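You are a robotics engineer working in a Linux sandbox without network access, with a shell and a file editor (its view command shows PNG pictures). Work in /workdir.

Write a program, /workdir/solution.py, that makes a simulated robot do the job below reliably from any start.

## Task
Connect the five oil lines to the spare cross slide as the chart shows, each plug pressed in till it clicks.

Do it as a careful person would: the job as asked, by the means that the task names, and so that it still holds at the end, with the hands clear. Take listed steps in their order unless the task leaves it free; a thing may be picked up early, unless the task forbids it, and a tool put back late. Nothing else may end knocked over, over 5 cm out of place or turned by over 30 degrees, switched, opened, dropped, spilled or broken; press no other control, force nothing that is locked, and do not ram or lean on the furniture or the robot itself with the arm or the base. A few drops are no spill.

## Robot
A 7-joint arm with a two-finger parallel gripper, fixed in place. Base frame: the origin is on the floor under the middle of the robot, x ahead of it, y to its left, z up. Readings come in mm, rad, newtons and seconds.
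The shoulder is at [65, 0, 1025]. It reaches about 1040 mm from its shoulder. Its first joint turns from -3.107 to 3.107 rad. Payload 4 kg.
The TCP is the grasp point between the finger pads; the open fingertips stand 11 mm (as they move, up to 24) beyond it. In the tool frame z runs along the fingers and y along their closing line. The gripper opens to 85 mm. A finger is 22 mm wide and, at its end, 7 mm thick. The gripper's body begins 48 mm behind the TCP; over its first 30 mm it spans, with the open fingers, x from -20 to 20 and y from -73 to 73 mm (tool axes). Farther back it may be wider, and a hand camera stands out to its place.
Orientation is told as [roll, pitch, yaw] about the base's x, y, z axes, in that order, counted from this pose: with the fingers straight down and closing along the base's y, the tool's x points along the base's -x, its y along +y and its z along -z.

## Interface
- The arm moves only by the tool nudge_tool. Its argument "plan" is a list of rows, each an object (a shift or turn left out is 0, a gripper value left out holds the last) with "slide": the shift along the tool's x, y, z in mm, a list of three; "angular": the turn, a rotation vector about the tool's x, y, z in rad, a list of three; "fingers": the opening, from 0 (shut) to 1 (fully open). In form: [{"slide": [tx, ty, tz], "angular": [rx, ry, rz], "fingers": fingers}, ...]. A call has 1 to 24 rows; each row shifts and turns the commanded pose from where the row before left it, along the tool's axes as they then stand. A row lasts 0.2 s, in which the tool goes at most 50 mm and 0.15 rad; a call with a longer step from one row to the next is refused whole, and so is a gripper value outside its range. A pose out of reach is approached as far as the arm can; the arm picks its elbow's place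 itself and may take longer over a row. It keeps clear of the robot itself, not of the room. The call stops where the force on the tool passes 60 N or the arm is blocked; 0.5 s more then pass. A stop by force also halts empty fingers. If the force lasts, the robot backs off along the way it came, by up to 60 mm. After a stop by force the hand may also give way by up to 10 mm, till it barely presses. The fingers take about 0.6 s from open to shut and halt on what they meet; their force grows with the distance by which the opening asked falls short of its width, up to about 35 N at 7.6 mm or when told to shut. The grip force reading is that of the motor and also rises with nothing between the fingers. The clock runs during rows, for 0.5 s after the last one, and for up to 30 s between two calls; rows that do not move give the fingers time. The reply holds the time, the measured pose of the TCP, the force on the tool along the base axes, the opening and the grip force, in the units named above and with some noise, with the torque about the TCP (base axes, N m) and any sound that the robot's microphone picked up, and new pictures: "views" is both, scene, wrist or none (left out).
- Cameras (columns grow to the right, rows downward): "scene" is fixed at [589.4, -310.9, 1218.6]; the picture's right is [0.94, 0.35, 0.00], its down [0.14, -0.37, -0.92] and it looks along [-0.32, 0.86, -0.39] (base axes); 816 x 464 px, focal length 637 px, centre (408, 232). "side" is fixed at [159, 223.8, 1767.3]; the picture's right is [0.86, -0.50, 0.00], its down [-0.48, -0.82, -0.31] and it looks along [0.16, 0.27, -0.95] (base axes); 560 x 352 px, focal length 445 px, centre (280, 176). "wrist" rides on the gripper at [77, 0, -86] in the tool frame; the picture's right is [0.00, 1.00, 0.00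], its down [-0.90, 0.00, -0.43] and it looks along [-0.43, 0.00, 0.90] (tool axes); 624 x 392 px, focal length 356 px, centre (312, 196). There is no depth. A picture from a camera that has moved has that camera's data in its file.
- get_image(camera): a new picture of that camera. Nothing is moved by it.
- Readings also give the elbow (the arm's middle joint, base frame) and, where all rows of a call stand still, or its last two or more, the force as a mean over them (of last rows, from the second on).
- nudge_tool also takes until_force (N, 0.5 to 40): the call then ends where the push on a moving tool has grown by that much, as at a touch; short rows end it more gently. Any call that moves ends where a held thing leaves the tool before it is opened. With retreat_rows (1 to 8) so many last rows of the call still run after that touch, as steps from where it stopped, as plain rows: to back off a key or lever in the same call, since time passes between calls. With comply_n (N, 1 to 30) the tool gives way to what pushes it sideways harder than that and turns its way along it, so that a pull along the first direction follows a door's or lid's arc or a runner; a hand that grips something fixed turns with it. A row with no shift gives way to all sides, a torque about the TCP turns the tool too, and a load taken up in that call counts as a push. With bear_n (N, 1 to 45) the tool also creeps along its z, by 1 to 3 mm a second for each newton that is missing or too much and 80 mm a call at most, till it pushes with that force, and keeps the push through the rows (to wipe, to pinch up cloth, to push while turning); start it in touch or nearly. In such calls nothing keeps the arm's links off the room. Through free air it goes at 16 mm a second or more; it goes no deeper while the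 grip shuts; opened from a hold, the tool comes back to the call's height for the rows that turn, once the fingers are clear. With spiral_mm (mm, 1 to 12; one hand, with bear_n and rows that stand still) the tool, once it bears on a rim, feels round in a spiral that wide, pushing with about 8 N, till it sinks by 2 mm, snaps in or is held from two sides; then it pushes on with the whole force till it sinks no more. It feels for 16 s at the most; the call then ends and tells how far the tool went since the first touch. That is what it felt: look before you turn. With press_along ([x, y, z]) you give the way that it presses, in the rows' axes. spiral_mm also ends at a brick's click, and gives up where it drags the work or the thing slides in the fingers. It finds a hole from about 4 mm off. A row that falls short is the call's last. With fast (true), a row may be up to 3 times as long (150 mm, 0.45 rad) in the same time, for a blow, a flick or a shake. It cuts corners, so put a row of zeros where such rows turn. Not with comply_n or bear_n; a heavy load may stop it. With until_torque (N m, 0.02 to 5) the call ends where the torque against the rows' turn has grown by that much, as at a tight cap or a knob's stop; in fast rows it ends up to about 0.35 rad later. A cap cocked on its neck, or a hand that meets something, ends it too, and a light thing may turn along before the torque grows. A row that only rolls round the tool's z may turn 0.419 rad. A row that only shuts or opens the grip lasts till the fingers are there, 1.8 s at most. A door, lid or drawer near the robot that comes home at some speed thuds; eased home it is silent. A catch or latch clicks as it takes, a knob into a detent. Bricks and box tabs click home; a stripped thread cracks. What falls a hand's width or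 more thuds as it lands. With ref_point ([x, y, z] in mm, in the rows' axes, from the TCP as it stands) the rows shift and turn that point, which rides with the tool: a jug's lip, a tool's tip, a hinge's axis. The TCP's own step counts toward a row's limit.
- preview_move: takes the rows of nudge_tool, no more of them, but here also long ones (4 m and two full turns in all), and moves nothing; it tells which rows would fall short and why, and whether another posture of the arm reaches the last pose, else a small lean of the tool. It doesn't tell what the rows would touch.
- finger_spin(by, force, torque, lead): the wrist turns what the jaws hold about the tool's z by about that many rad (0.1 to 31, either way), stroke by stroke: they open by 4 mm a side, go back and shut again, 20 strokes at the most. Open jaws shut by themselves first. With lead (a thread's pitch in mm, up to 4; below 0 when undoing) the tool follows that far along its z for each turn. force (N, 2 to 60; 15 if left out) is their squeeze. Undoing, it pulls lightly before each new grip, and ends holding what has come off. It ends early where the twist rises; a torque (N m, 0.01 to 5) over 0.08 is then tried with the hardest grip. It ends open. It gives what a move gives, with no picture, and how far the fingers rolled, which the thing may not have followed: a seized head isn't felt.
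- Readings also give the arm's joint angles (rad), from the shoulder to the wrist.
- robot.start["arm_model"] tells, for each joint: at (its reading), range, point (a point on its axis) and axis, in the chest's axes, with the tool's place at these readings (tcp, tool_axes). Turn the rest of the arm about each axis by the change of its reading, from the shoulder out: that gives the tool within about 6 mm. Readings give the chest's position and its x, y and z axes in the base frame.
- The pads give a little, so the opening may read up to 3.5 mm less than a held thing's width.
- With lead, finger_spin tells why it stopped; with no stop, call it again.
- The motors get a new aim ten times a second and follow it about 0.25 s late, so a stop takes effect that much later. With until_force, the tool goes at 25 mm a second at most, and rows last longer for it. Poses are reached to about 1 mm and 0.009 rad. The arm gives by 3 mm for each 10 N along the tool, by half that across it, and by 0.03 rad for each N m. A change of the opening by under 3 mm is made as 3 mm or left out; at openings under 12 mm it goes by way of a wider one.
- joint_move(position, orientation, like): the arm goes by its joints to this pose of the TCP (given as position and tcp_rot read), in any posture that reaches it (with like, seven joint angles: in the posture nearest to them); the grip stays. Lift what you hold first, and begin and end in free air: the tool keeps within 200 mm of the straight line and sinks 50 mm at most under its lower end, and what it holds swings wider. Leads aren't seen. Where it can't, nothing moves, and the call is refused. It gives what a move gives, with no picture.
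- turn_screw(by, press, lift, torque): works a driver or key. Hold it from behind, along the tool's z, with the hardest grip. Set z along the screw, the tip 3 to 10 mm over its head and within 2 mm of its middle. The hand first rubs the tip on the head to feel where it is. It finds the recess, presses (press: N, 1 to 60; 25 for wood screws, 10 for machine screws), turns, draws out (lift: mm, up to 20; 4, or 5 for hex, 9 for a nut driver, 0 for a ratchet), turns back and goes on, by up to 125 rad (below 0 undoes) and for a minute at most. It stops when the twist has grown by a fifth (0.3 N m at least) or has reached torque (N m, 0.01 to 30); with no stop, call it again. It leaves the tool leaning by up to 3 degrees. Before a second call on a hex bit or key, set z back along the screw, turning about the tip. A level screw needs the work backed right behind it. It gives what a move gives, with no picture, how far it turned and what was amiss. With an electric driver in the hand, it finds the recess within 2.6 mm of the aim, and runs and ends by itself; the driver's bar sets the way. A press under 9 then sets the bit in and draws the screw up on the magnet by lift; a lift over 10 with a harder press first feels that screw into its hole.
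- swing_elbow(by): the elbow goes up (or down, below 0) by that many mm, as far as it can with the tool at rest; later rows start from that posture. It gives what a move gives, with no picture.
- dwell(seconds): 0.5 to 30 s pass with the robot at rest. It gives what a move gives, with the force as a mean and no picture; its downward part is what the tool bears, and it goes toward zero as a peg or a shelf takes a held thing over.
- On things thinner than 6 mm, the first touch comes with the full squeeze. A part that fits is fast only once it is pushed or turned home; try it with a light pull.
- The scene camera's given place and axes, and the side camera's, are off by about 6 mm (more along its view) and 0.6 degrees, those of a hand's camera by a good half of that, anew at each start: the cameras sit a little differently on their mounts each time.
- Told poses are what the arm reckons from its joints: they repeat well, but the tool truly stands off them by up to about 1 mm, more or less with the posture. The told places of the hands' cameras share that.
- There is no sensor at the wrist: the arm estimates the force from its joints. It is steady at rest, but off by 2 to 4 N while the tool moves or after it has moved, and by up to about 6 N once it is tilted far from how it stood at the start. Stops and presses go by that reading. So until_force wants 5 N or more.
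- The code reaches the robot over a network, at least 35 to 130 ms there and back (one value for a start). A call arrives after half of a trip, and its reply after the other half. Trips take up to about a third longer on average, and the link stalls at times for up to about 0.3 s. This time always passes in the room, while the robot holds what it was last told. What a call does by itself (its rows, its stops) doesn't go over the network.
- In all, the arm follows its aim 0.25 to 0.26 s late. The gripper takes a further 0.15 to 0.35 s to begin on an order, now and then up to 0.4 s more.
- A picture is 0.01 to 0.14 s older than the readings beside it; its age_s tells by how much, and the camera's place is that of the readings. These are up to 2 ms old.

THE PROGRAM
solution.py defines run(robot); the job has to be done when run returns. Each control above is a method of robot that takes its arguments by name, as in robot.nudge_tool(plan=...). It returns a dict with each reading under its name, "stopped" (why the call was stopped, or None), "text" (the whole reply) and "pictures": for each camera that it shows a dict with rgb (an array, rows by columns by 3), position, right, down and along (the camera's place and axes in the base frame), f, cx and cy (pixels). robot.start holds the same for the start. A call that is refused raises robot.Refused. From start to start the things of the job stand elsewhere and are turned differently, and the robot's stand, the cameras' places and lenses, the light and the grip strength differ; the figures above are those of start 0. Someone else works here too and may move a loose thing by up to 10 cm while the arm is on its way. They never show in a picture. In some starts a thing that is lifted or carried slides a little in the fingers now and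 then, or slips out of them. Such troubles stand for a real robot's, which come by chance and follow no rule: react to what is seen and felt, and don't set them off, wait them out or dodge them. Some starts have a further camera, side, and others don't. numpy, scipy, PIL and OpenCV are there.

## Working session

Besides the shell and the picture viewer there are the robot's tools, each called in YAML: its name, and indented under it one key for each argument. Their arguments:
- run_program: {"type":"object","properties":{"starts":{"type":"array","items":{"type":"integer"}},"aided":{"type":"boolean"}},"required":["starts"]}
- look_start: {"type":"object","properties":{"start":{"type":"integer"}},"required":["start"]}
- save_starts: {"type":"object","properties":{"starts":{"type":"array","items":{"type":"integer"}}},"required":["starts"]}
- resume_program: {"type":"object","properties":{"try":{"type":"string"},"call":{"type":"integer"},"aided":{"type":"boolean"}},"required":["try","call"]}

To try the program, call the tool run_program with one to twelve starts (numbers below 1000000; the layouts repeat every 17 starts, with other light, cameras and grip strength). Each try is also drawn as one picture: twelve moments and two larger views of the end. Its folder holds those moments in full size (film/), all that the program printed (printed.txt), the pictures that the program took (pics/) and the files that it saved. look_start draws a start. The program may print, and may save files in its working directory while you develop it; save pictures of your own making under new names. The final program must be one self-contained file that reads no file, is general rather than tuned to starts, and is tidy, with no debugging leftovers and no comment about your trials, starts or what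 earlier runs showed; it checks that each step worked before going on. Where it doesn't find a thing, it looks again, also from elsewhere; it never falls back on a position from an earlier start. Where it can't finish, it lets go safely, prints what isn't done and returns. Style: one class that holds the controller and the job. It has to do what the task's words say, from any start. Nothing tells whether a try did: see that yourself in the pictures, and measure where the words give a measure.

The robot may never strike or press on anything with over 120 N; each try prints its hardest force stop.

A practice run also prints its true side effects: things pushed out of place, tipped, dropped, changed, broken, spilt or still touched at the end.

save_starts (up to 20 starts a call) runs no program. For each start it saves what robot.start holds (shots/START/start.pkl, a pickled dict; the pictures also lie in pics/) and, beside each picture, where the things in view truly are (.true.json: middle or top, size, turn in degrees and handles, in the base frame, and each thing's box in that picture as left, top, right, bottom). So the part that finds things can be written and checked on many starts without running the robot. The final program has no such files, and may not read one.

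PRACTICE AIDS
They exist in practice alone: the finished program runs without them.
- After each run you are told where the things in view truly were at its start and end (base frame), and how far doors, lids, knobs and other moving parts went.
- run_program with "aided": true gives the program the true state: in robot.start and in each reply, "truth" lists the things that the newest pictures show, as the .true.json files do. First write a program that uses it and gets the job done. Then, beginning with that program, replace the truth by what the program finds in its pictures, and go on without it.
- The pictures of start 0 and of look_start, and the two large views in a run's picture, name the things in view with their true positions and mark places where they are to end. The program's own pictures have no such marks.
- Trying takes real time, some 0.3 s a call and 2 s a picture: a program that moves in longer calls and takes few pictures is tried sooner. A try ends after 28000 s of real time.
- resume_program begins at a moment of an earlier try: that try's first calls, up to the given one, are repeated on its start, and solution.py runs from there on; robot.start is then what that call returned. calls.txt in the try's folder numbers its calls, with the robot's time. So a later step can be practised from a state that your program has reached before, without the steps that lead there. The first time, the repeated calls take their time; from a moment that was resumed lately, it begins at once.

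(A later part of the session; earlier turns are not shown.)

```bash
cd /workdir && cat parts/10_arm.py parts/20_cam.py
```

```text
class OilLineJob:
    """The arm's controller, the picture analysis and the job itself."""

    def __init__(self, robot):
        self.robot = robot
        self.clicked = False
        self.note(robot.start)
        model = robot.start['arm_model']
        self.shoulder = robot.start['chest position'] + np.array(
            [*model['point'][0][:2], model['point'][1][2]])
        self.limits = np.array(model['range'])
        self.random = np.random.default_rng(0)
        self.mount_error = np.zeros(6)
        self.origin = np.array([0.0, 0.0, BENCH_GUESS])
        self.plate_axes = np.eye(3)
        self.chart_stand = None
        self.lines = None
        self.seated = set()
        self.expected = {}
        self.clutter = {}
        self.strands = np.zeros((0, 3))
        self.tried = Counter()  # how the attempts at the present port have ended

    # ------------------------------------------------------------------ arm

    def note(self, reply):
        """Keeps a reply's readings and tells whether its call ran to the end."""
        self.reply = reply
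        self.pos = np.array(reply['position'], float)
        self.rot = Rotation.from_euler('xyz', reply['tcp_rot']).as_matrix() @ TOOL_DOWN
        self.joints = np.array(reply['joint angles'], float)
        self.force = np.array(reply['contact_force'], float)
        self.clicked |= 'snap' in str(reply.get('heard')) or 'click' in str(reply.get('heard'))
        return not reply['stopped'] and not any(key.startswith('out of reach') for key in reply)

    def rows_through(self, poses, step, angle):
        """Rows that lead from the present pose through these (position, rotation) pairs."""
        rows, pos, rot = [], self.pos, self.rot
        for goal, goal_rot in poses:
            spin = Rotation.from_matrix(rot.T @ goal_rot).as_rotvec()
            count = int(max(np.linalg.norm(goal - pos) / step, np.linalg.norm(spin) / angle)) + 1
            for i in range(count):
                slide = (goal - pos) @ rot @ turn(spin * i / count) / count
                rows.append({'slide': slide.tolist(), 'angular': (spin / count).tolist()})
            pos, rot = goal, goal_rot
        return rows

    def send(self, rows, **options):
        return self.note(self.robot.nudge_tool(plan=rows, **options))

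    def move(self, *poses, step=40.0, angle=0.14, opening=None, **options):
        """Goes through the poses; on a long way, it keeps the elbow from drifting toward the mast."""
        rows = self.rows_through(poses, step, angle)
        if opening is not None:
            rows[0]['fingers'] = opening / 85
        while rows:
            if len(rows) > 2 and self.joints[0] > MAST_AZIMUTH and self.joints[2] > 0.2:
                self.note(self.robot.swing_elbow(by=200))
            count = 8 if self.joints[0] > MAST_AZIMUTH - 0.5 else 16
            if not self.send(rows[:count], **options):
                return False
            rows = rows[count:]
        return True

    def shift(self, offset, step=20.0, **options):
        return self.move((self.pos + offset, self.rot), step=step, **options)

    def set_fingers(self, opening):
        if abs(self.reply['opening'] - opening) > 1:
            self.send([{'fingers': opening / 85}])

    def in_reach(self, *poses):
        try:
            preview = self.robot.preview_move(plan=self.rows_through(poses, 4000.0, 7.0))
        except self.robot.Refused:
            return False
        return 'every row is in reach' in preview['text']

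    def glide(self, pos, rot, steady=False, **options):
        """Goes straight to a pose if the whole way is in reach and clear; tells whether it did.
        To be steady, the arm has to be in its best posture already and the wrist has to stay bent."""
        share = np.linspace(0, 1, 13)[:, None]
        way = (self.pos + share * (pos - self.pos),
               self.rot @ turn(share * Rotation.from_matrix(self.rot.T @ rot).as_rotvec()))
        joints, margin = self.best_posture(*way)
        if steady and (abs(joints - self.joints).max() > 0.6 or self.drift(*way).max() > 0.5):
            return False
        way = way[0][1:], way[1][1:]
        return (margin > 0.08 and self.hazard(*way, 85).max() < 0.5
                and self.in_reach(*zip(*way)) and self.move((pos, rot), **options))

    def posture(self, pos, rot):
        """Joint angles, elbow up and wrist pitched forward, for tool poses of any batch shape."""
        tool_x, tool_z = rot[..., 0], rot[..., 2]
        wrist = pos - WRIST_TO_TCP * tool_z - self.shoulder
        azimuth, span = azimuth_of(wrist), np.linalg.norm(wrist, axis=-1)
        elbow = np.arccos(np.clip((span ** 2 - UPPER_ARM ** 2 - FOREARM ** 2)
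                                  / (2 * UPPER_ARM * FOREARM), -1, 1))
        lean = np.arccos(wrist[..., 2] / span) - np.arctan2(
            FOREARM * np.sin(elbow), UPPER_ARM + FOREARM * np.cos(elbow))
        forearm = (level(azimuth) * np.sin(lean + elbow)[..., None]
                   + UP * np.cos(lean + elbow)[..., None])
        side = level(azimuth + np.pi / 2)
        hinge = unit(np.cross(forearm, tool_z) + 1e-6 * side)
        roll = -np.arctan2(dot(np.cross(side, hinge), forearm), dot(side, hinge))
        pitch = np.arccos(np.clip(dot(forearm, tool_z), -1, 1))
        rest_x = np.cross(tool_z, hinge)
        spin = -np.arctan2(dot(np.cross(rest_x, tool_x), tool_z), dot(rest_x, tool_x))
        return np.stack([azimuth, lean, 0 * lean, elbow, roll, pitch, spin], -1)

    def strain(self, pos, rot):
        """For each tool pose, 0 if the arm takes it with ease, up to 10 if it cannot."""
        joints = self.posture(pos, rot)
        room = np.min([joints[:, 3] - 0.33, *(self.limits[[1, 3, 5], 1] - joints[:, [1, 3, 5]]).T], 0)
        return 10 * ramp(room, 0.2, 0.05) ** 2

    def drift(self, pos, rot):
        """For each tool pose, from 0 to 1, the risk that a straight wrist drags the elbow to the mast."""
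        joints = self.posture(pos, rot)
        return ramp(joints[:, 5], 0.45, 0.2) * ramp(joints[:, 0], 0.2, 0.8)

    def best_posture(self, pos, rot):
        """Start joints for a path of poses, and the margin that it keeps from the joints' limits."""
        path = self.posture(pos, rot)
        best = None
        for flip in (0, 1):
            joints = path.copy()
            joints[:, 5] *= 1 - 2 * flip
            joints[:, [4, 6]] = np.unwrap(wrap(path[:, [4, 6]] + np.pi * flip), axis=0)
            margin = np.minimum(joints - self.limits[:, 0], self.limits[:, 1] - joints).min(0)
            rank = margin.min() + 0.05 * margin[[4, 6]].min()
            if best is None or rank > best[0]:
                best = rank, joints[0], margin.min()
        return best[1:]

    def outward(self, point, spin, lean=0.8):
        """The attitude in which the hand leans away from the shoulder at this point, to reach far."""
        return lean * level(azimuth_of(point - self.shoulder) - np.pi / 2) + spin * UP

    def overhead(self, pos, rot):
        """A pose in reach, over or near this one, from which the hand can swing over all on the bench."""
        attitude = attitude_of(rot)
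        for share in (0, 0.3, 0.6, 1):
            rot = rotation_of(attitude + share * (self.outward(pos, attitude[2]) - attitude))
            wrist = pos - WRIST_TO_TCP * rot[:, 2] - self.shoulder
            wrist[2] = max(wrist[2], self.origin[2] + 270 + WRIST_TO_TCP - self.shoulder[2])
            wrist[:2] *= min(1, np.sqrt(700 ** 2 - min(wrist[2], 650) ** 2) / np.hypot(*wrist[:2]))
            high = self.shoulder + wrist + WRIST_TO_TCP * rot[:, 2]
            if self.strain(high[None], rot[None])[0] == 0:
                break
        return high, rot

    def rise(self):
        high, rot = self.overhead(self.pos, self.rot)
        if high[2] - self.pos[2] > 15:
            self.move((high, rot), step=35.0)

    def swing_to(self, pos, rot, joints):
        """Goes by the joints to a pose high over the bench; tells whether it got there."""
        angles = Rotation.from_matrix(rot @ TOOL_DOWN).as_euler('xyz')
        try:
            return self.note(self.robot.joint_move(
                position=pos.tolist(), orientation=angles.tolist(), like=joints.tolist()))
        except self.robot.Refused:
            return False

    def go_home(self):
        """Brings the hand upright in front of the robot, away from its mast."""
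        self.rise()
        if self.joints[0] > MAST_AZIMUTH:
            back = turn(-0.5 * UP)
            self.glide(self.shoulder + back @ (self.pos - self.shoulder), back @ self.rot)
        azimuth = min(azimuth_of(self.pos - self.shoulder), 1.1)
        home = self.shoulder + 430 * level(azimuth) + 60 * UP
        upright = turn(UP * (azimuth + np.pi)) @ TOOL_DOWN
        return self.swing_to(home, upright, self.posture(home, upright)) or self.glide(home, upright)

    def travel(self, pos, rot, joints=None):
        """Takes the empty hand to a pose from above, in a posture near the given joints."""
        over = self.overhead(pos, rot)
        if joints is None:
            joints = self.best_posture(over[0][None], over[1][None])[0]
        self.rise()
        arrived = self.swing_to(*over, joints) or (
            self.go_home() and (self.swing_to(*over, joints) or self.glide(*over)))
        return arrived and self.move((pos, rot), step=35.0)

    # -------------------------------------------------------------- cameras

    def view_of(self, picture):
        """A picture with its colour cast taken out, and the geometry of its camera."""
        image = picture['rgb'].astype(np.float32) / 255
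        pixels = image[::3, ::3].reshape(-1, 3)
        high, low = pixels.max(1), pixels.min(1)
        grey = pixels[(high > 0.12) & (high < 0.92) & (high - low < 0.3 * high)]
        if len(grey) > 100:
            image /= np.median(grey / grey.mean(1, keepdims=True), 0)
        axes = np.column_stack([picture[key] for key in ('right', 'down', 'along')])
        return SimpleNamespace(image=image, place=np.array(picture['position'], float), axes=axes,
                               f=picture['f'], centre=np.array([picture['cx'], picture['cy']]) - 0.5)

    @staticmethod
    def remounted(view, error):
        """The view as seen from where the hand camera really sits."""
        return SimpleNamespace(**{**vars(view), 'place': view.place + view.axes @ error[:3],
                                  'axes': view.axes @ turn(error[3:])})

    def snapshot(self):
        picture = self.robot.get_image(camera='wrist')['pictures']['wrist']
        return self.remounted(self.view_of(picture), self.mount_error)

    def look(self, target, distance, left=0.0, outward=0.0, spin=0.0, unlike=()):
        """A view of the target from above. The line of sight leans to the left and outward by these
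        slopes, or by the nearest ones that the arm can take and that are unlike the given views'."""
        azimuth = azimuth_of(target - self.shoulder)
        change = np.mgrid[-0.6:0.61:0.1, -0.6:0.81:0.1].reshape(2, -1).T
        slopes = change + (left, outward)
        along = unit(slopes @ level(azimuth + np.array([np.pi / 2, 0])) - UP)
        down = unit(np.cross(along, level(azimuth + spin - np.pi / 2)))
        rot = np.stack([np.cross(down, along), down, along], -1) @ CAMERA_AXES.T
        pos = target - distance * along - rot @ CAMERA_PLACE
        pos -= along * (np.maximum(self.origin[2] + 40 + 185 * bool(self.seated) - pos[:, 2], 0) / -along[:, 2])[:, None]
        joints = self.posture(pos, rot)
        strain = (np.maximum(joints[:, 0] - MAST_AZIMUTH, 0) * 4 + 3 * (abs(joints[:, 3] - 1.35) > 1)
                  + self.hazard(pos, rot, 85) + self.drift(pos, rot))
        for view in unlike:
            strain += 2 * ramp(np.linalg.norm(along - view.axes[:, 2], axis=1), 0.5, 0.1)
        best = np.argmin(strain + np.linalg.norm(change, axis=1))
        if not self.glide(pos[best], rot[best], steady=True, opening=85):
            self.travel(pos[best], rot[best])
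            self.set_fingers(85)
        return self.snapshot()

    def look_round(self, target):
        """Three close views of the target from different sides."""
        views = []
        for lean in ((0.45, 0), (0, 0.5), (-0.45, 0)):
            views.append(self.look(target, 300, *lean, unlike=views))
        return views

    def climb(self, score, start, spread):
        """Maximises a score over rows of parameters by a narrowing random search."""
        best, scatter = start, spread * np.eye(len(start))
        for _ in range(16):
            tries = best + self.random.normal(size=(160, len(start))) @ scatter
            steps = tries[np.argsort(-score(tries))[:20]] - best
            scatter = np.linalg.cholesky(steps.T @ steps / 20 + 0.01 * np.eye(len(start))).T
            best = best + steps.mean(0)
        return best, score(best[None])[0]

    # ---------------------------------------------------------------- plate

    def at(self, u, v, height=0.0):
        return self.origin + self.plate_axes @ [u, v, height]

    def rim(self, port):
        return self.at(*PORTS[port], RIM)

    def match_ports(self, view):
        """Fits the pattern of the ten sockets to a view's brass spots: (score, port 3, heading)."""
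        hsv = cv2.cvtColor(cv2.GaussianBlur(view.image, (0, 0), 0.8), cv2.COLOR_RGB2HSV)
        brass = (abs(hsv[..., 0] - 40) < 15) & (hsv[..., 1] > 0.35) & (hsv[..., 2] > 0.15)
        _, _, stats, centres = cv2.connectedComponentsWithStats(brass.astype(np.uint8))
        spots = on_plane(view, centres[1:], self.origin[2] + RIM - 4)
        scale = (spots - view.place) @ view.axes[:, 2] / view.f
        size = stats[1:, 2:4].max(1) * scale
        spots = spots[(size > 7) & (size < 36) & (stats[1:, 4] * scale ** 2 > 40)
                      & (np.hypot(*spots.T[:2]) < 1200)][:60]
        spots = spots[:, 0] + 1j * spots[:, 1]
        pattern = np.array([complex(*place) for place in PORTS.values()])
        best = 0.0, None, None
        for a, b in zip(*np.nonzero(np.triu(abs(pattern[:, None] - pattern) > 70))):
            factors = (spots - spots[:, None]) / (pattern[b] - pattern[a])
            for i, j in np.argwhere(abs(abs(factors) - 1) < 0.12):
                placed = spots[i] + factors[i, j] * (pattern - pattern[a])
                score = np.clip(1 - (abs(placed[:, None] - spots).min(1) / 12) ** 2, 0, 1).sum()
                if score > best[0]:
                    best = score, placed[2], np.angle(factors[i, j])
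        return best

    def place_plate(self, views):
        """Takes the plate's place from the view that shows its sockets best, if any does."""
        score, port, heading = max(map(self.match_ports, views), key=lambda match: match[0])
        if score > 5.5:
            self.origin[:2] = port.real, port.imag
            self.plate_axes = turn(UP * heading)
        return score > 5.5

    @staticmethod
    def bore_pixel(view, guess):
        """The pixel at the middle of the socket's bore near this point, or None."""
        steps = np.arange(-14, 14.01, 0.25)
        x, y = np.meshgrid(steps, steps)
        points = guess + np.stack([x, y, 0 * x], -1)
        patch = sample(view.image, project(view, points))
        brass = np.clip(patch[..., :2].mean(-1) - patch[..., 2], 0, None)
        brass = np.clip(brass / max(np.percentile(brass, 85), 0.05), 0, 1)
        radius = np.hypot(x, y)[28:-28, 28:-28]
        ring, hole = (radius > 5) & (radius < 7), radius < 3.6
        fit = cv2.filter2D(brass, -1, ring / ring.sum() - hole / hole.sum())[28:-28, 28:-28]
        if fit.max() < 0.45:
            return None
        weight = np.clip(fit - 0.8 * fit.max(), 0, None)
        return project(view, np.average(points[28:-28, 28:-28], (0, 1), weight))

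    def adjust(self, views):
        """Solves for the plate's pose and the hand camera's mounting from the sockets' bores."""
        pattern = np.array([(*place, RIM - 0.8) for place in PORTS.values()])
        seen = [(i, port, self.bore_pixel(self.remounted(view, self.mount_error), self.at(*port)))
                for i, view in enumerate(views) for port in pattern]
        seen = [entry for entry in seen if entry[2] is not None]
        if len(seen) < 5 * len(views):
            return False

        def misfit(x):
            arm_errors = x[10:].reshape(-1, 3)
            cameras = [self.remounted(view, x[4:10]) for view in views]
            pixels = [project(cameras[i], x[:3] + turn(UP * x[3]) @ port + arm_errors[i]) - pixel
                      for i, port, pixel in seen]
            return np.concatenate([np.ravel(pixels) / 0.2, x[4:7] / 3, x[7:10] / 0.007, x[10:] / 0.5])

        start = np.r_[self.origin, azimuth_of(self.plate_axes[:, 0]), self.mount_error, np.zeros(3 * len(views))]
        fit = least_squares(misfit, start, loss='soft_l1', x_scale='jac')
        if np.median(abs(fit.fun)) > 3:
            return False
        self.origin, self.plate_axes, self.mount_error = fit.x[:3], turn(UP * fit.x[3]), fit.x[4:10]
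        return True

    def find_plate(self):
        """Finds the sockets, coarsely in any view and then exactly with the hand camera."""
        found = self.place_plate(map(self.view_of, self.robot.start['pictures'].values()))
        for azimuth in np.radians([45, 0, 90, -45, 135, -90]):
            spot = self.at(0, 60) if found else np.array([0, 0, BENCH_GUESS]) + 550 * level(azimuth)
            self.mount_error = np.zeros(6)
            view = self.look(spot, 400)
            found = self.place_plate([view])
            if found and self.adjust([view]):
                views = [self.look(self.at(0, 55, RIM), 250, *lean) for lean in (
                    (0.5, 0.1, 0), (0.1, 0, 0.9), (0, 0.45, 0), (-0.1, 0, -0.9), (-0.5, 0.1, 0))]
                views = [self.remounted(view, -self.mount_error) for view in views] + [view]
                if self.adjust(views) and self.adjust(views):
                    return
        raise RuntimeError('the plate with the sockets was not found')
```

```bash
cd /workdir && cat log.sh; python sum.py 33 106 | cut -c1-420 | head -30; python sum.py 33 82 | cut -c1-420 | head -30
```

```text
#!/bin/bash
# log.sh RUN [START]
for d in $(ls -d /workdir/runs/$(printf %03d $1)_start${2:-*}); do echo "== $d"; grep -v '^ *$' $d/printed.txt | sed '/^Traceback/,$d' | sed 's/;#/;\n#/; s/  */ /g; s/\. / /g; s/\.\]/]/g; s/\[ /[/g; s/ \]/]/g; s/click z0; eased z0; left z0/OK/; s/! [0-9]* swing_elbow SHORT.*\] \[/swing [/' | cut -c1-${W:-190}; done
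== 033_start106
  ok E(1 sh-1.0)
  # 90 yellow->3 | 99 saw [356 55 18] h171 d-7 s0.65  | missed [0.4 -0.2 2.2] 0.0 | 109 pick FAILED #0 cost 7.6 risk 6.5 tilt 65/1 head 165 trail 40 open 24.8
  # 109 yellow->3 | 120 saw [354 58 13] h-12 d27 s0.82  | 128 pick ok #0 cost 4.0 risk 2.7 tilt 45/-1 head -60 trail 40 open 16.4 | tilt 5 rim -2.3 taps 0.2 4.8 at [-1.8 -0.5] press 10.5 [-3 -4 30] z6; wiggle 6; BESIDE
  # 182 yellow->3 | 191 saw [348 63 15] h17 d31 s0.79  | 199 pick ok #0 cost 3.2 risk 1.8 tilt 35/-1 head 165 trail 40 open 16.0 | tilt 3 rim -1.1 taps 0.2 -0.1 7.3 at [3.1 -0.9] press 6.5 [-2 -1 27] z2; wiggle 7; BESIDE
  # 262 yellow->3 | 273 saw [302 40 11] h55 d12 s0.85  | 284 pick ok #1 cost 5.1 risk 3.9 tilt 45/1 head -60 trail 40 open 16.0 | tilt 4 rim -0.7 taps 7.1 at [2.4 0.6] press 8.9 [-3 -2 29] z5; wiggle 5; BESIDE
  ok 3(1 sh-0.7) D(1 sh-0.9)
  # 504 green->4 | 514 saw [238 205 8] h50 d0 s0.83  | 522 pick ok #0 cost 1.7 risk 0.4 tilt 65/1 head -30 trail 83 open 18.5 | ! 523 row 3: DROP
  ok 4(1 sh-2.4)
  # 611 white->5 | 619 saw [-277 48 8] h83 d-0 s0.88 [-316 54 8] h82 d0 s0.86  | 627 pick ok #0 cost 5.1 risk 0.6 tilt 45/-1 head -75 trail 15 open 18.5 | tilt 0 rim 0.5 taps 7.6 at [-0.6 -1] press 7.4 [-1 -0 26] z3; wiggle 4; BESIDE | ! 675 SHORT [320.5, 344.8, 1086.6 [1.7 1.1 2.4 1.8 1.9 -2 -3.1] | ! 677 SHORT [320.4, 344.9, 1084.0 [1.7 1.1 2.4 1.8 1.9 -2 -3.1] | ! 678 thud [320.5, 344.8, 1084.0  | ! 680 SHORT [315
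  # 690 white->5 | 698 saw [-297 -84 11] h-60 d24 s0.74  | 707 pick ok #0 cost 8.4 risk 0.1 tilt 45/-1 head 0 trail 15 open 18.5 | tilt 4 rim -1.9 taps 0.3 4.6 at [-2.7 0.4] press 10.1 [-2 -1 28] z6; wiggle 7; BESIDE
  ok 5(2 sh1.0) C(1 sh1.1)
  # 970 red->B | 980 saw  | 994 saw [163 115 8] h-52 d0 s0.79  | 1001 pick ok #0 cost 7.0 risk 1.1 ASIDE PINCH 0 [163 115 8]>[250 20 9] tilt 85/1 head 0 trail -7 open 30.9 | ! 1009 thud [577.2, 357.7, 966.1 
  # 1016 red->B | 1026 saw [161 84 10] h-111 d15 s0.80  | 1033 pick ok #0 cost 9.1 risk 1.3 ASIDE PINCH 38 [175 118 12]>[250 20 9] tilt 125/1 head 0 trail -13 open 2.7
  # 1049 red->B | 1059 saw [252 25 9] h-49 d8 s0.83  | 1067 pick ok #0 cost 6.2 risk 0.3 tilt 65/1 head -180 trail -180 open 18.5 | tilt 9 rim 0.5 taps 4.1 at [-1.2 1.9] press 12.2 [-4 -2 26] z9; wiggle 9; shoulder -6.8 press -3.6 [0 -0 0] z1; 1160 saw [-37 108 48] h64 d3 s0.93  | 1168 pick FAILED #0 cost 10.2 risk 1.2 ASIDE PINCH 54 [-73 79 41]>[-250 20 9] tilt 85/-1 head 0 trail -162 open 26.0
  # 1176 red->B | 1188 saw [-37 107 47] h66 d2 s0.94  | 1196 pick ok #0 cost 9.7 risk 1.1 ASIDE PINCH 38 [-58 76 47]>[-250 100 9] tilt 45/1 head 0 trail 173 open 2.3
  # 1214 red->B | 1222 saw [-256 -18 8] h-146 d0 s0.84 [-155 104 8] h88 d-0 s0.81  | 1229 pick ok #0 cost 10.4 risk 0.2 ASIDE PINCH 69 [-178 61 27]>[-330 100 9] tilt 45/1 head 0 trail 166 open 2.3
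  ok B(1 sh-0.4)
  # 1330 blue->A | 1338 saw [-206 -4 8] h114 d-0 s0.70 [-223 -16 8] h104 d0 s0.67  | 1346 pick ok #0 cost 6.8 risk 1.1 ASIDE PINCH 30 [-214 -44 3]>[-250 100 9] tilt 85/1 head 0 trail 104 open 6.1
  ok A(1 sh-0.2) 2(1 sh0.4) 1(2 sh-0.6)
  EMPTY set() TRUE 1:0 B:0 2:0 A:0 3:0 E:0 4:0 D:0 5:0 C:0 |All five lines are connected. |SEATED 12345ABCDE 2677.2 221
== 033_start82
  # 24 yellow->E | 34 saw [238 74 8] h57 d0 s0.87 [204 94 8] h56 d0 s0.87  | 42 pick ok #0 cost 3.9 risk 0.9 tilt 45/-1 head -120 trail 0 open 18.3 | ! 43 thud row 14: DROP
  ok E(1 sh-1.5) 3(3 sh-0.2) D(1 sh0.0)
  # 323 green->4 | 335 saw [301 137 11] h-9 d16 s0.83  | missed [-0.9 1.3 4.9] 29.9 | 343 pick FAILED #0 cost 7.1 risk 6.3 tilt 45/1 head -45 trail 83 open 29.6
  # 351 green->4 | 363 saw [300 139 10] h-13 d13 s0.83  | 370 pick ok #0 cost 10.8 risk 0.6 ASIDE PINCH 38 [263 146 15]>[242 130 9] tilt 85/-1 head 0 trail 40 open 2.9
  # 383 green->4 | 395 saw [268 145 8] h-21 d-0 s0.85  | 402 pick ok #0 cost 13.0 risk 1.8 ASIDE PINCH 53 [218 161 3]>[242 130 9] tilt 85/1 head 0 trail 40 open 0.0
  # 415 green->4 | 427 saw [277 180 8] h-3 d0 s0.88  | 434 pick ok #0 cost 13.6 risk 1.4 ASIDE PINCH 37 [240 181 3]>[242 130 9] tilt 65/1 head 0 trail 40 open 2.9
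  # 446 green->4 | 458 saw [270 140 8] h-19 d-0 s0.79  | 465 pick ok #0 cost 14.9 risk 1.5 ASIDE PINCH 38 [234 150 3]>[242 130 9] tilt 65/1 head 0 trail 40 open 2.9
  # 477 green->4 | 489 saw [268 140 8] h-22 d-0 s0.78  | 496 pick ok #0 cost 16.4 risk 1.8 ASIDE PINCH 38 [233 153 7]>[242 130 9] tilt 85/1 head 0 trail 40 open 3.2
  # 508 green->4 | 520 saw [265 139 7] h-23 d-10 s0.78  | 527 pick ok #0 cost 18.1 risk 2.3 ASIDE PINCH 37 [231 152 3]>[242 130 9] tilt 85/-1 head 0 trail 40 open 1.2
  # 540 green->4 | 552 saw [267 139 8] h-15 d0 s0.78  | 559 pick ok #0 cost 19.3 risk 2.1 ASIDE PINCH 53 [217 154 3]>[242 130 9] tilt 85/1 head 0 trail 40 open 2.9
  ok 5(1 sh-2.9) C(1 sh-2.0)
  # 746 red->B | 755 saw [261 88 8] h136 d0 s0.78  | 762 pick ok #0 cost 6.6 risk 0.6 ASIDE PINCH 37 [287 62 3]>[410 100 9] tilt 45/1 head 0 trail 17 open 2.9
  ok B(1 sh-2.5) A(1 sh-3.0)
  # 952 blue->2 | 962 saw [-285 139 8] h-173 d0 s0.87  | 969 pick ok #0 cost 9.4 risk 1.3 ASIDE PINCH 37 [-247 143 7]>[-279 129 9] tilt 65/1 head 0 trail 125 open 2.9
  # 985 blue->2 | 995 saw [-260 72 8] h-147 d0 s0.79  | 1004 pick ok #0 cost 7.4 risk 0.4 tilt 85/-1 head -120 trail 126 open 18.3 | tilt 1 rim -0.8 taps 6.9 at [-0.9 -0.2] press 4.2 [-1 -3 17] click z0; shoulder -2.2 ! 1061 SHORT [331.1, 440.8, 830.5 [1.2 1.4 -0.6 2 2 2 -3.1] | left z0
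  ok 1(1 sh-1.9)
  EMPTY {'4'} TRUE 1:0 B:0 2:0 A:0 3:0 E:0 4:None D:0 5:0 C:0
  # 1182 green->4 | 1194 saw [257 130 8] h-9 d-0 s0.85  | 1202 pick ok #0 cost 6.7 risk 1.7 tilt 55/1 head 0 trail 83 open 18.3 | ! 1205 row 4:  [467.3, 357.2, 846.9 
  # 1218 green->4 | 1230 saw [250 126 8] h23 d-0 s0.85  | 1238 pick ok #0 cost 7.2 risk 1.7 tilt 55/1 head 0 trail 83 open 18.3 | ! 1239 row 12: DROP
  # 1250 green->4 | 1262 saw [191 66 8] h-15 d-0 s0.86  | 1270 pick ok #0 cost 10.2 risk 0.6 ASIDE tilt 75/1 head 0 trail 0 open 18.3
  # 1274 CLEAR 4 of yellow | 1289 pick ok #0 cost 11.2 risk 10.3 ASIDE PINCH 0 [34 -7 52]>[27 -36 46] tilt 45/-1 head 0 trail 0 open 0.0
  # 1293 CLEAR 4 of yellow | 1313 pick ok #0 cost 12.5 risk 11.7 ASIDE PINCH 0 [35 -7 52]>[27 -45 44] tilt 125/-1 head 0 trail 0 open 0.0
  # 1317 CLEAR 4 of yellow | 1337 pick ok #0 cost 13.2 risk 11.4 ASIDE PINCH 0 [35 -7 52]>[26 -52 44] tilt 125/-1 head 0 trail 0 open 0.0
  # 1341 green->4 | 1354 saw [241 130 8] h22 d-0 s0.87  | 1362 pick ok #0 cost 9.6 risk 4.1 tilt 55/1 head 0 trail 83 open 18.3 | ! 1366 row 8:  [467.2, 386.9, 845.0 
  # 1372 CLEAR 4 of yellow | 1390 pick ok #0 cost 12.1 risk 9.4 ASIDE PINCH 0 [35 -7 52]>[25 -61 44] tilt 65/1 head 0 trail 0 open 2.3 | ! 1391 row 4:  [419.6, 386.0, 823.2 
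  # 1401 green->4 | 1413 saw [238 126 8] h41 d-0 s0.88  | 1421 pick ok #0 cost 8.4 risk 2.2 tilt 55/-1 head 0 trail 83 open 16.5 | ! 1425 row 8:  [462.6, 387.6, 844.8 
  # 1442 green->4 | 1454 saw [240 121 8] h47 d-0 s0.83  | 1462 pick ok #0 cost 7.6 risk 1.5 tilt 55/-1 head 0 trail 83 open 18.3 | ! 1465 row 16:  [453.3, 388.6, 842.3 
  ok 4(1 sh-2.5)
  EMPTY set() TRUE 1:0 B:0 2:0 A:0 3:0 E:0 4:0 D:0 5:0 C:0 |All five lines are connected. |SEATED 12345ABCDE 2987.0 238
```

```bash
cd /workdir && for s in 108 94 100; do python sum.py 33 $s | cut -c1-330 | head -16; done; python t52.py 33 | tail -50
```

```text
== 033_start108
  ok E(1 sh-1.0) 3(1 sh-0.7) D(1 sh2.0 RF) 4(1 sh0.1)
  # 366 white->5 | 376 saw [-270 79 8] h82 d-0 s0.91 [-310 84 8] h82 d0 s0.89  | 388 pick ok #0 cost 6.2 risk 0.6 tilt 65/-1 head -30 trail 15 open 18.4 | tilt 1 rim 0.8 taps 6.5 at [-0.2 -0.1] press 9.4 [-2 -3 27] z5; wiggle 6; BESIDE
  ok 5(1 sh-1.3) C(1 sh1.0) B(1 sh-1.9) A(1 sh-1.0) 2(1 sh0.6) 1(3 sh-0.1)
  EMPTY set() TRUE 1:1 B:1 2:1 A:1 3:1 E:1 4:1 D:1 5:1 C:1 |All five lines are connected. |SEATED 12345ABCDE 1558.0 126
== 033_start94
  ok E(1 sh-1.3) 3(3 sh-0.8) D(1 sh-1.7) 4(1 sh-1.0) 5(1 sh-2.2) C(1 sh-2.0) B(2 sh-2.2)
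  # 628 blue->A | 636 saw [-182 79 8] h89 d-0 s0.72  | 644 pick ok #0 cost 6.5 risk 0.0 ASIDE PINCH 84 [-186 -4 17]>[-330 20 9] tilt 65/1 head 0 trail 170 open 2.3
  # 662 blue->A | 670 saw [-360 18 10] h179 d8 s0.67  | 679 pick ok #0 cost 8.2 risk 0.6 tilt 35/-1 head -30 trail 165 open 18.3 | tilt 3 rim 0.3 taps 5.1 at [-0.1 -0.5] press 4.9 [-1 -3 26] z2; wiggle 4; BESIDE
  # 745 CLEAR A of red | 760 pick ok #0 cost 0.5 risk 0.3 ASIDE PINCH 0 [-95 80 58]>[-121 94 50] tilt 45/-1 head 0 trail 0 open 2.3
  ok A(3 sh0.6)
  # 877 blue->2 | 885 saw [-178 79 8] h158 d8 s0.77  | 895 pick ok #0 cost 9.3 risk 1.0 ASIDE PINCH 0 [-178 79 8]>[-279 31 9] tilt 125/1 head 0 trail -165 open 16.0
  ok 2(1 sh0.4) 1(1 sh-1.4)
  EMPTY set() TRUE 1:1 B:1 2:1 A:1 3:1 E:1 4:1 D:1 5:1 C:1 |All five lines are connected. |SEATED 12345ABCDE 1616.8 141
== 033_start100
  ok E(1 sh-1.7) 3(3 sh0.3) D(1 sh-0.1) 4(2 sh-1.0) 5(1 sh0.2) C(1 sh-2.1)
  # 533 red->B | 543 saw [331 162 8] h55 d-0 s0.79 [353 143 8] h56 d-0 s0.78  | 551 pick ok #0 cost 6.9 risk 0.5 ASIDE PINCH 69 [287 110 3]>[410 100 9] tilt 45/1 head 0 trail -5 open 2.4
  ok B(2 sh-1.9)
  # 664 blue->A | 672 saw [-182 163 8] h68 d0 s0.84 [-160 154 8] h60 d-0 s0.82  | 680 pick ok #0 cost 6.7 risk 0.3 ASIDE PINCH 38 [-198 130 9]>[-330 100 9] tilt 45/1 head 0 trail -168 open 2.4
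  ok A(1 sh-0.9) 2(1 sh-1.4)
  # 864 red->1 | 874 saw [-193 206 10] h176 d17 s0.75  | 882 pick ok #0 cost 4.1 risk 0.2 tilt 55/1 head -150 trail 81 open 18.4 | tilt 8 rim -0.6 taps 0.3 -0.2 -0.1 0.1 -0.2 0.4 0.2 0.1 -0.1 5.5 at [4 -1.6] press 12.1 [-2 -1 26] z8; wiggle 7; BESIDE
  ok 1(1 sh-1.7)
  EMPTY set() TRUE 1:1 B:1 2:1 A:1 3:1 E:1 4:1 D:1 5:1 C:1 |All five lines are connected. |SEATED 12345ABCDE 1676.9 138
5 L 158 33:94 t65/-1 ask -135 sp 221 dir -6 h -46
5 L 217 33:111 t85/-1 ask -120 sp 207 dir -2 h -26
5 L 221 33:100 t65/1 ask -120 sp -155 dir -2 h -21
5 L 223 33:106 t45/-1 ask -90 sp -73 dir -8 h -38
5 L 224 33:105 t65/-1 ask -150 sp -100 dir 3 h -20
5 L 237 33:82 t65/-1 ask -135 sp -121 dir 12 h 8
5 R 176 33:108 t45/-1 ask -180 sp -83 dir -2 h -30
A L 94 33:106 t55/1 ask -180 sp 147 dir 31 h -10
A R 83 33:94 t55/-1 ask 135 sp 41 dir 1 h -22
A R 153 33:102 t55/1 ask 60 sp -208 dir -8 h -48
A R 198 33:82 t45/-1 ask 75 sp -179 dir -2 h 22
A R 206 33:108 t45/-1 ask 75 sp -149 dir -4 h 10
A R 216 33:105 t45/-1 ask 45 sp -145 dir 4 h 24
B L 183 33:94 t55/1 ask -30 sp -49 dir -8 h -48
B R 133 33:108 t45/-1 ask 90 sp 140 dir -24 h 6
B R 141 33:105 t45/-1 ask 120 sp 150 dir -25 h 4
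B R 145 33:111 t45/-1 ask 90 sp 152 dir -22 h 46
B R 160 33:100 t45/-1 ask 90 sp -144 dir -13 h 11
D L 236 33:102 t45/1 ask -15 sp 81 dir 2 h -14
D L 242 33:100 t35/1 ask 0 sp 85 dir -10 h -21
D L 249 33:82 t45/1 ask -15 sp 68 dir 2 h -9
D R 199 33:94 t45/1 ask 30 sp 56 dir -1 h 29
D R 200 33:106 t65/-1 ask 30 sp 56 dir -8 h 20
D R 225 33:111 t45/1 ask 30 sp 59 dir 4 h 29
D R 233 33:108 t45/1 ask -15 sp 74 dir 6 h 20
E L 173 33:102 t65/1 ask -60 sp 182 dir 5 h -35
E L 225 33:94 t45/1 ask -15 sp 131 dir -1 h -13
E L 227 33:111 t45/-1 ask -15 sp 136 dir 4 h -9
E L 254 33:82 t45/1 ask 0 sp 143 dir -3 h -17
E L 262 33:106 t45/1 ask 0 sp 95 dir -5 h 171
E R 199 33:108 t55/-1 ask 15 sp 97 dir -4 h 24
E R 211 33:105 t35/1 ask 0 sp -4 dir 4 h -43
E R 243 33:100 t65/-1 ask 30 sp 81 dir -14 h -3
```

```bash
cd /workdir && cat parts/90_dbg.py; cat t22.py; cat t41.py; ls runs/033_start105 | head -30; ls runs/033_start105/pics | head
```

```text
import pickle, time, traceback
class Spy:
    def __init__(s, robot): s.r = robot; s.start = robot.start; s.Refused = robot.Refused; s.log = []; s.n = 0; s.npic=0
    def __getattr__(s, name):
        def call(**kw):
            try: r = getattr(s.r, name)(**kw)
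            except s.Refused as e: print('   ! REFUSED', s.n, name, str(e)[:60]); raise
            s.n += name != 'preview_move'; s.last = r
            if name not in ('preview_move', 'get_image'): s.log.append((s.n, name, len(kw.get('plan', ())), r['joint angles'], r['position'], r['tcp_rot'], (r.get('stopped') or '')[:90], [f.name for f in traceback.extract_stack()[-7:-1]]))
            if name == 'get_image': s.npic += 1; s.pic = r
            if name != 'preview_move' and name != 'get_image':
                short = [k for k in r if k.startswith('out of')]
                if (r.get('stopped') and 'it sank' not in r['stopped']) or short or r.get('heard') not in (None, 'snap'): print('   !', s.n, name, r.get('heard') or '', (r.get('stopped') or '')[:70], 'SHORT' if short else '', r['position'], r['contact_force'], np.round(r['joint angles'], 1) if short or 'blocked' in str(r.get('stopped')) else '')
            return r
        return call
class Dbg(OilLineJob):
    count = 0
    def truth(s, colour): return [s.local(np.array(t['centre'])).round() for t in (s.robot.pic.get('truth') or []) if t['name'] == colour + ' plug']
    def state(s): return {k: getattr(s, k) for k in ('origin', 'plate_axes', 'mount_error', 'chart_stand', 'lines', 'seated', 'expected', 'clutter', 'strands', 'tried', 'shoulder', 'limits')}
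    def pack(s, v): return {**vars(v), 'image': (np.clip(v.image, 0, 1.27) * 200).astype(np.uint8)}
    def connect_plug(s, colour, port, anchor):
        s.now = colour, port; print(f'# {s.robot.n} t={s.reply["clock"]:.0f} {colour}->{port}'); pickle.dump(s.state(), open(f'state_{s.robot.n}.pkl', 'wb'))
        super().connect_plug(colour, port, anchor)
    def inspect(s, colour, near, anchor):
        sc = super().inspect(colour, near, anchor)
        pickle.dump(dict(state=s.state(), views=[s.pack(v) for v in sc.views], colour=colour, near=near, anchor=anchor, truth=s.robot.pic.get('truth')), open(f'scene_{s.robot.n}.pkl', 'wb'))
        print(f'  {s.robot.n} saw', *[f'{s.local(p.centre).round()} h{np.degrees(wrap(azimuth_of(p.stem) + np.pi / 4)):.0f} d{np.degrees(-np.arcsin(p.stem[2])):.0f} s{p.score:.2f}' for p in sc.plugs], 'true', *s.truth(colour))
        return sc
    def pick(s, scene, plans):
        t = time.process_time(); p = super().pick(scene, plans); q = p or (plans[0] if plans else None); d = lambda a: round(np.degrees(wrap(a + np.pi / 4)))
        if q: print(f'  {s.robot.n} pick {"ok" if p else "FAILED"} #{[i for i, x in enumerate(plans) if x is q][0]} cost {q.cost:.1f} risk {q.grasp.risk:.1f} {"" if q.port else "ASIDE "}{f"PINCH {q.part.slack:.0f} {s.local(q.part.centre).round()}>{s.local(q.spot).round()} " if q.part.pinch else ""}tilt {np.degrees(q.grasp.tilt):.0f}/{q.grasp.flip} head {d(getattr(q, "heading", -np.pi / 4))} trail {d(getattr(q, "direction", -np.pi / 4))} spin {np.degrees(q.spin):.0f} top {q.pos[:, 2].max() - s.origin[2]:.0f} open {s.reply["opening"]}')
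        else: print('  NO PLAN')
        return p
    def probe(s, tag, *more):
        T = [t['centre'] for t in s.robot.get_image(camera='scene').get('truth') or [] if t['name'] == s.now[0] + ' plug' and np.linalg.norm(t['centre'] - s.rim(s.now[1])) < 30] if s.robot.start.get('truth') else []
        print(f' {tag}', *more, *(['click'] if s.clicked and tag == 'press' else []), *[f'z{t[2] - 801:.0f}' for t in T], end='\n' if tag == 'left' else ';')
    def line_on_socket(s, port, own, certain):
        keep = []; lr = s.look_round; s.look_round = lambda t: keep.append(lr(t)) or keep[0]; n = s.robot.n; st = pickle.dumps(s.state())
        r = super().line_on_socket(port, own, certain); del s.look_round
        if keep: open(f'state_{n}.pkl', 'wb').write(st); pickle.dump(dict(state=s.state(), views=[s.pack(v) for v in keep[0]], colour=own, port=port, truth=s.robot.pic.get('truth')), open(f'sock_{s.robot.n}.pkl', 'wb'))
        if r: print(f'# {n} CLEAR {port} of {r[0].colour}')
        return r
    def empty_ports(s):
        keep = []; lr = s.look_round; s.look_round = lambda t: keep.append(lr(t)) or keep[-1]; r = super().empty_ports(); del s.look_round
        pickle.dump(dict(state=s.state(), views=[s.pack(v) for v in keep[0]], truth=s.robot.pic.get('truth')), open('final.pkl', 'wb'))
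        print('EMPTY', r, 'TRUE', *[f'{p}:{next((int(t[2] - 60) for t in s.truth(c) if np.hypot(*(t[:2] - PORTS[p])) < 5), None)}' for c, ps in s.lines.items() for p in ps])
        return r
    def feel_into_bore(s, hover, rot):
        s.snapshot(); T = [t for t in s.robot.pic.get('truth') or [] if t['name'] == s.now[0] + ' plug' and np.linalg.norm(t['centre'] - s.rim(s.now[1]) - 40 * UP) < 25]
        if T: print(f'   tilt {T[0].get("tilt")}', end='')
        r = super().feel_into_bore(hover, rot)
        if r is None: print(' NOT IN')
        return r
def debug(robot):
    np.set_printoptions(suppress=True, precision=1, linewidth=170); return Dbg(Spy(robot))
from dv import *
def show(J,pl,n=3):
    for q in pl[:n]: print(f'   cost {q.cost:.1f} risk {q.grasp.risk:.1f} {q.port} tilt {np.degrees(q.grasp.tilt):.0f}/{q.grasp.flip} head {dd(getattr(q,"heading",-np.pi/4))} trail {dd(getattr(q,"direction",-np.pi/4))} spin {np.degrees(q.spin):.0f} top {q.pos[:, 2].max() - J.origin[2]:.0f}',*([q.part.slack,q.part.lying,J.local(q.part.centre).round(),J.local(q.spot).round()] if not q.port else []))
if __name__=='__main__':
  for a in sys.argv[1:]:
    run,st,call,port=a.split(':'); J,sc,d=scene(int(run),int(call),int(st)); t=time.time(); pl=J.plans(sc,port,d['anchor']); print(a,round(time.time()-t,1),'s',[(p.slack,*J.local(p.centre).round().astype(int).tolist()) for p in J.pieces_near_plugs(sc,d['anchor'])]); show(J,pl)
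from dv import *
from t22 import show
for a in sys.argv[1:]:
    run,st,call,port=a.split(':'); J,sc,d=scene(int(run),int(call),int(st)); anchor=d['anchor']
    for part in sc.plugs+J.pieces_near_plugs(sc,anchor):
        picks=J.pick_options(sc,part); ch=sorted(J.ways_aside(picks,sc.colour,anchor),key=lambda c:c.cost); dr=[x for c in ch[:10] for x in J.drafts(c)]
        print(part.slack,J.local(part.centre).round(),dd(azimuth_of(part.stem)),part.lying,[(round(np.degrees(g.tilt)),round(float(g.risk),1)) for _,g in picks if g.flip>0],[round(float(c.cost),1) for c in ch[:1]],round(float(min([x.cost for x in dr],default=99)),1))
    grid([zoom(v,sc.plugs[0].centre,130,1.5) if 0 else zoom(v,sc.plugs[0].centre+30*J.plate_axes[:,0],100,2) for v in sc.views],3)
calls.txt
film
film.png
final.pkl
joints.pkl
pics
printed.txt
scene_100.pkl
scene_1080.pkl
scene_1101.pkl
scene_1122.pkl
scene_1142.pkl
scene_1163.pkl
scene_1184.pkl
scene_1204.pkl
scene_1225.pkl
scene_1264.pkl
scene_1285.pkl
scene_1306.pkl
scene_1327.pkl
scene_1348.pkl
scene_1369.pkl
scene_1390.pkl
scene_1411.pkl
scene_189.pkl
scene_32.pkl
scene_365.pkl
scene_407.pkl
scene_529.pkl
scene_641.pkl
000_scene.json
000_scene.png
000_side.json
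000_side.png
000_wrist.json
000_wrist.png
004_wrist.json
004_wrist.png
008_wrist.json
008_wrist.png
```

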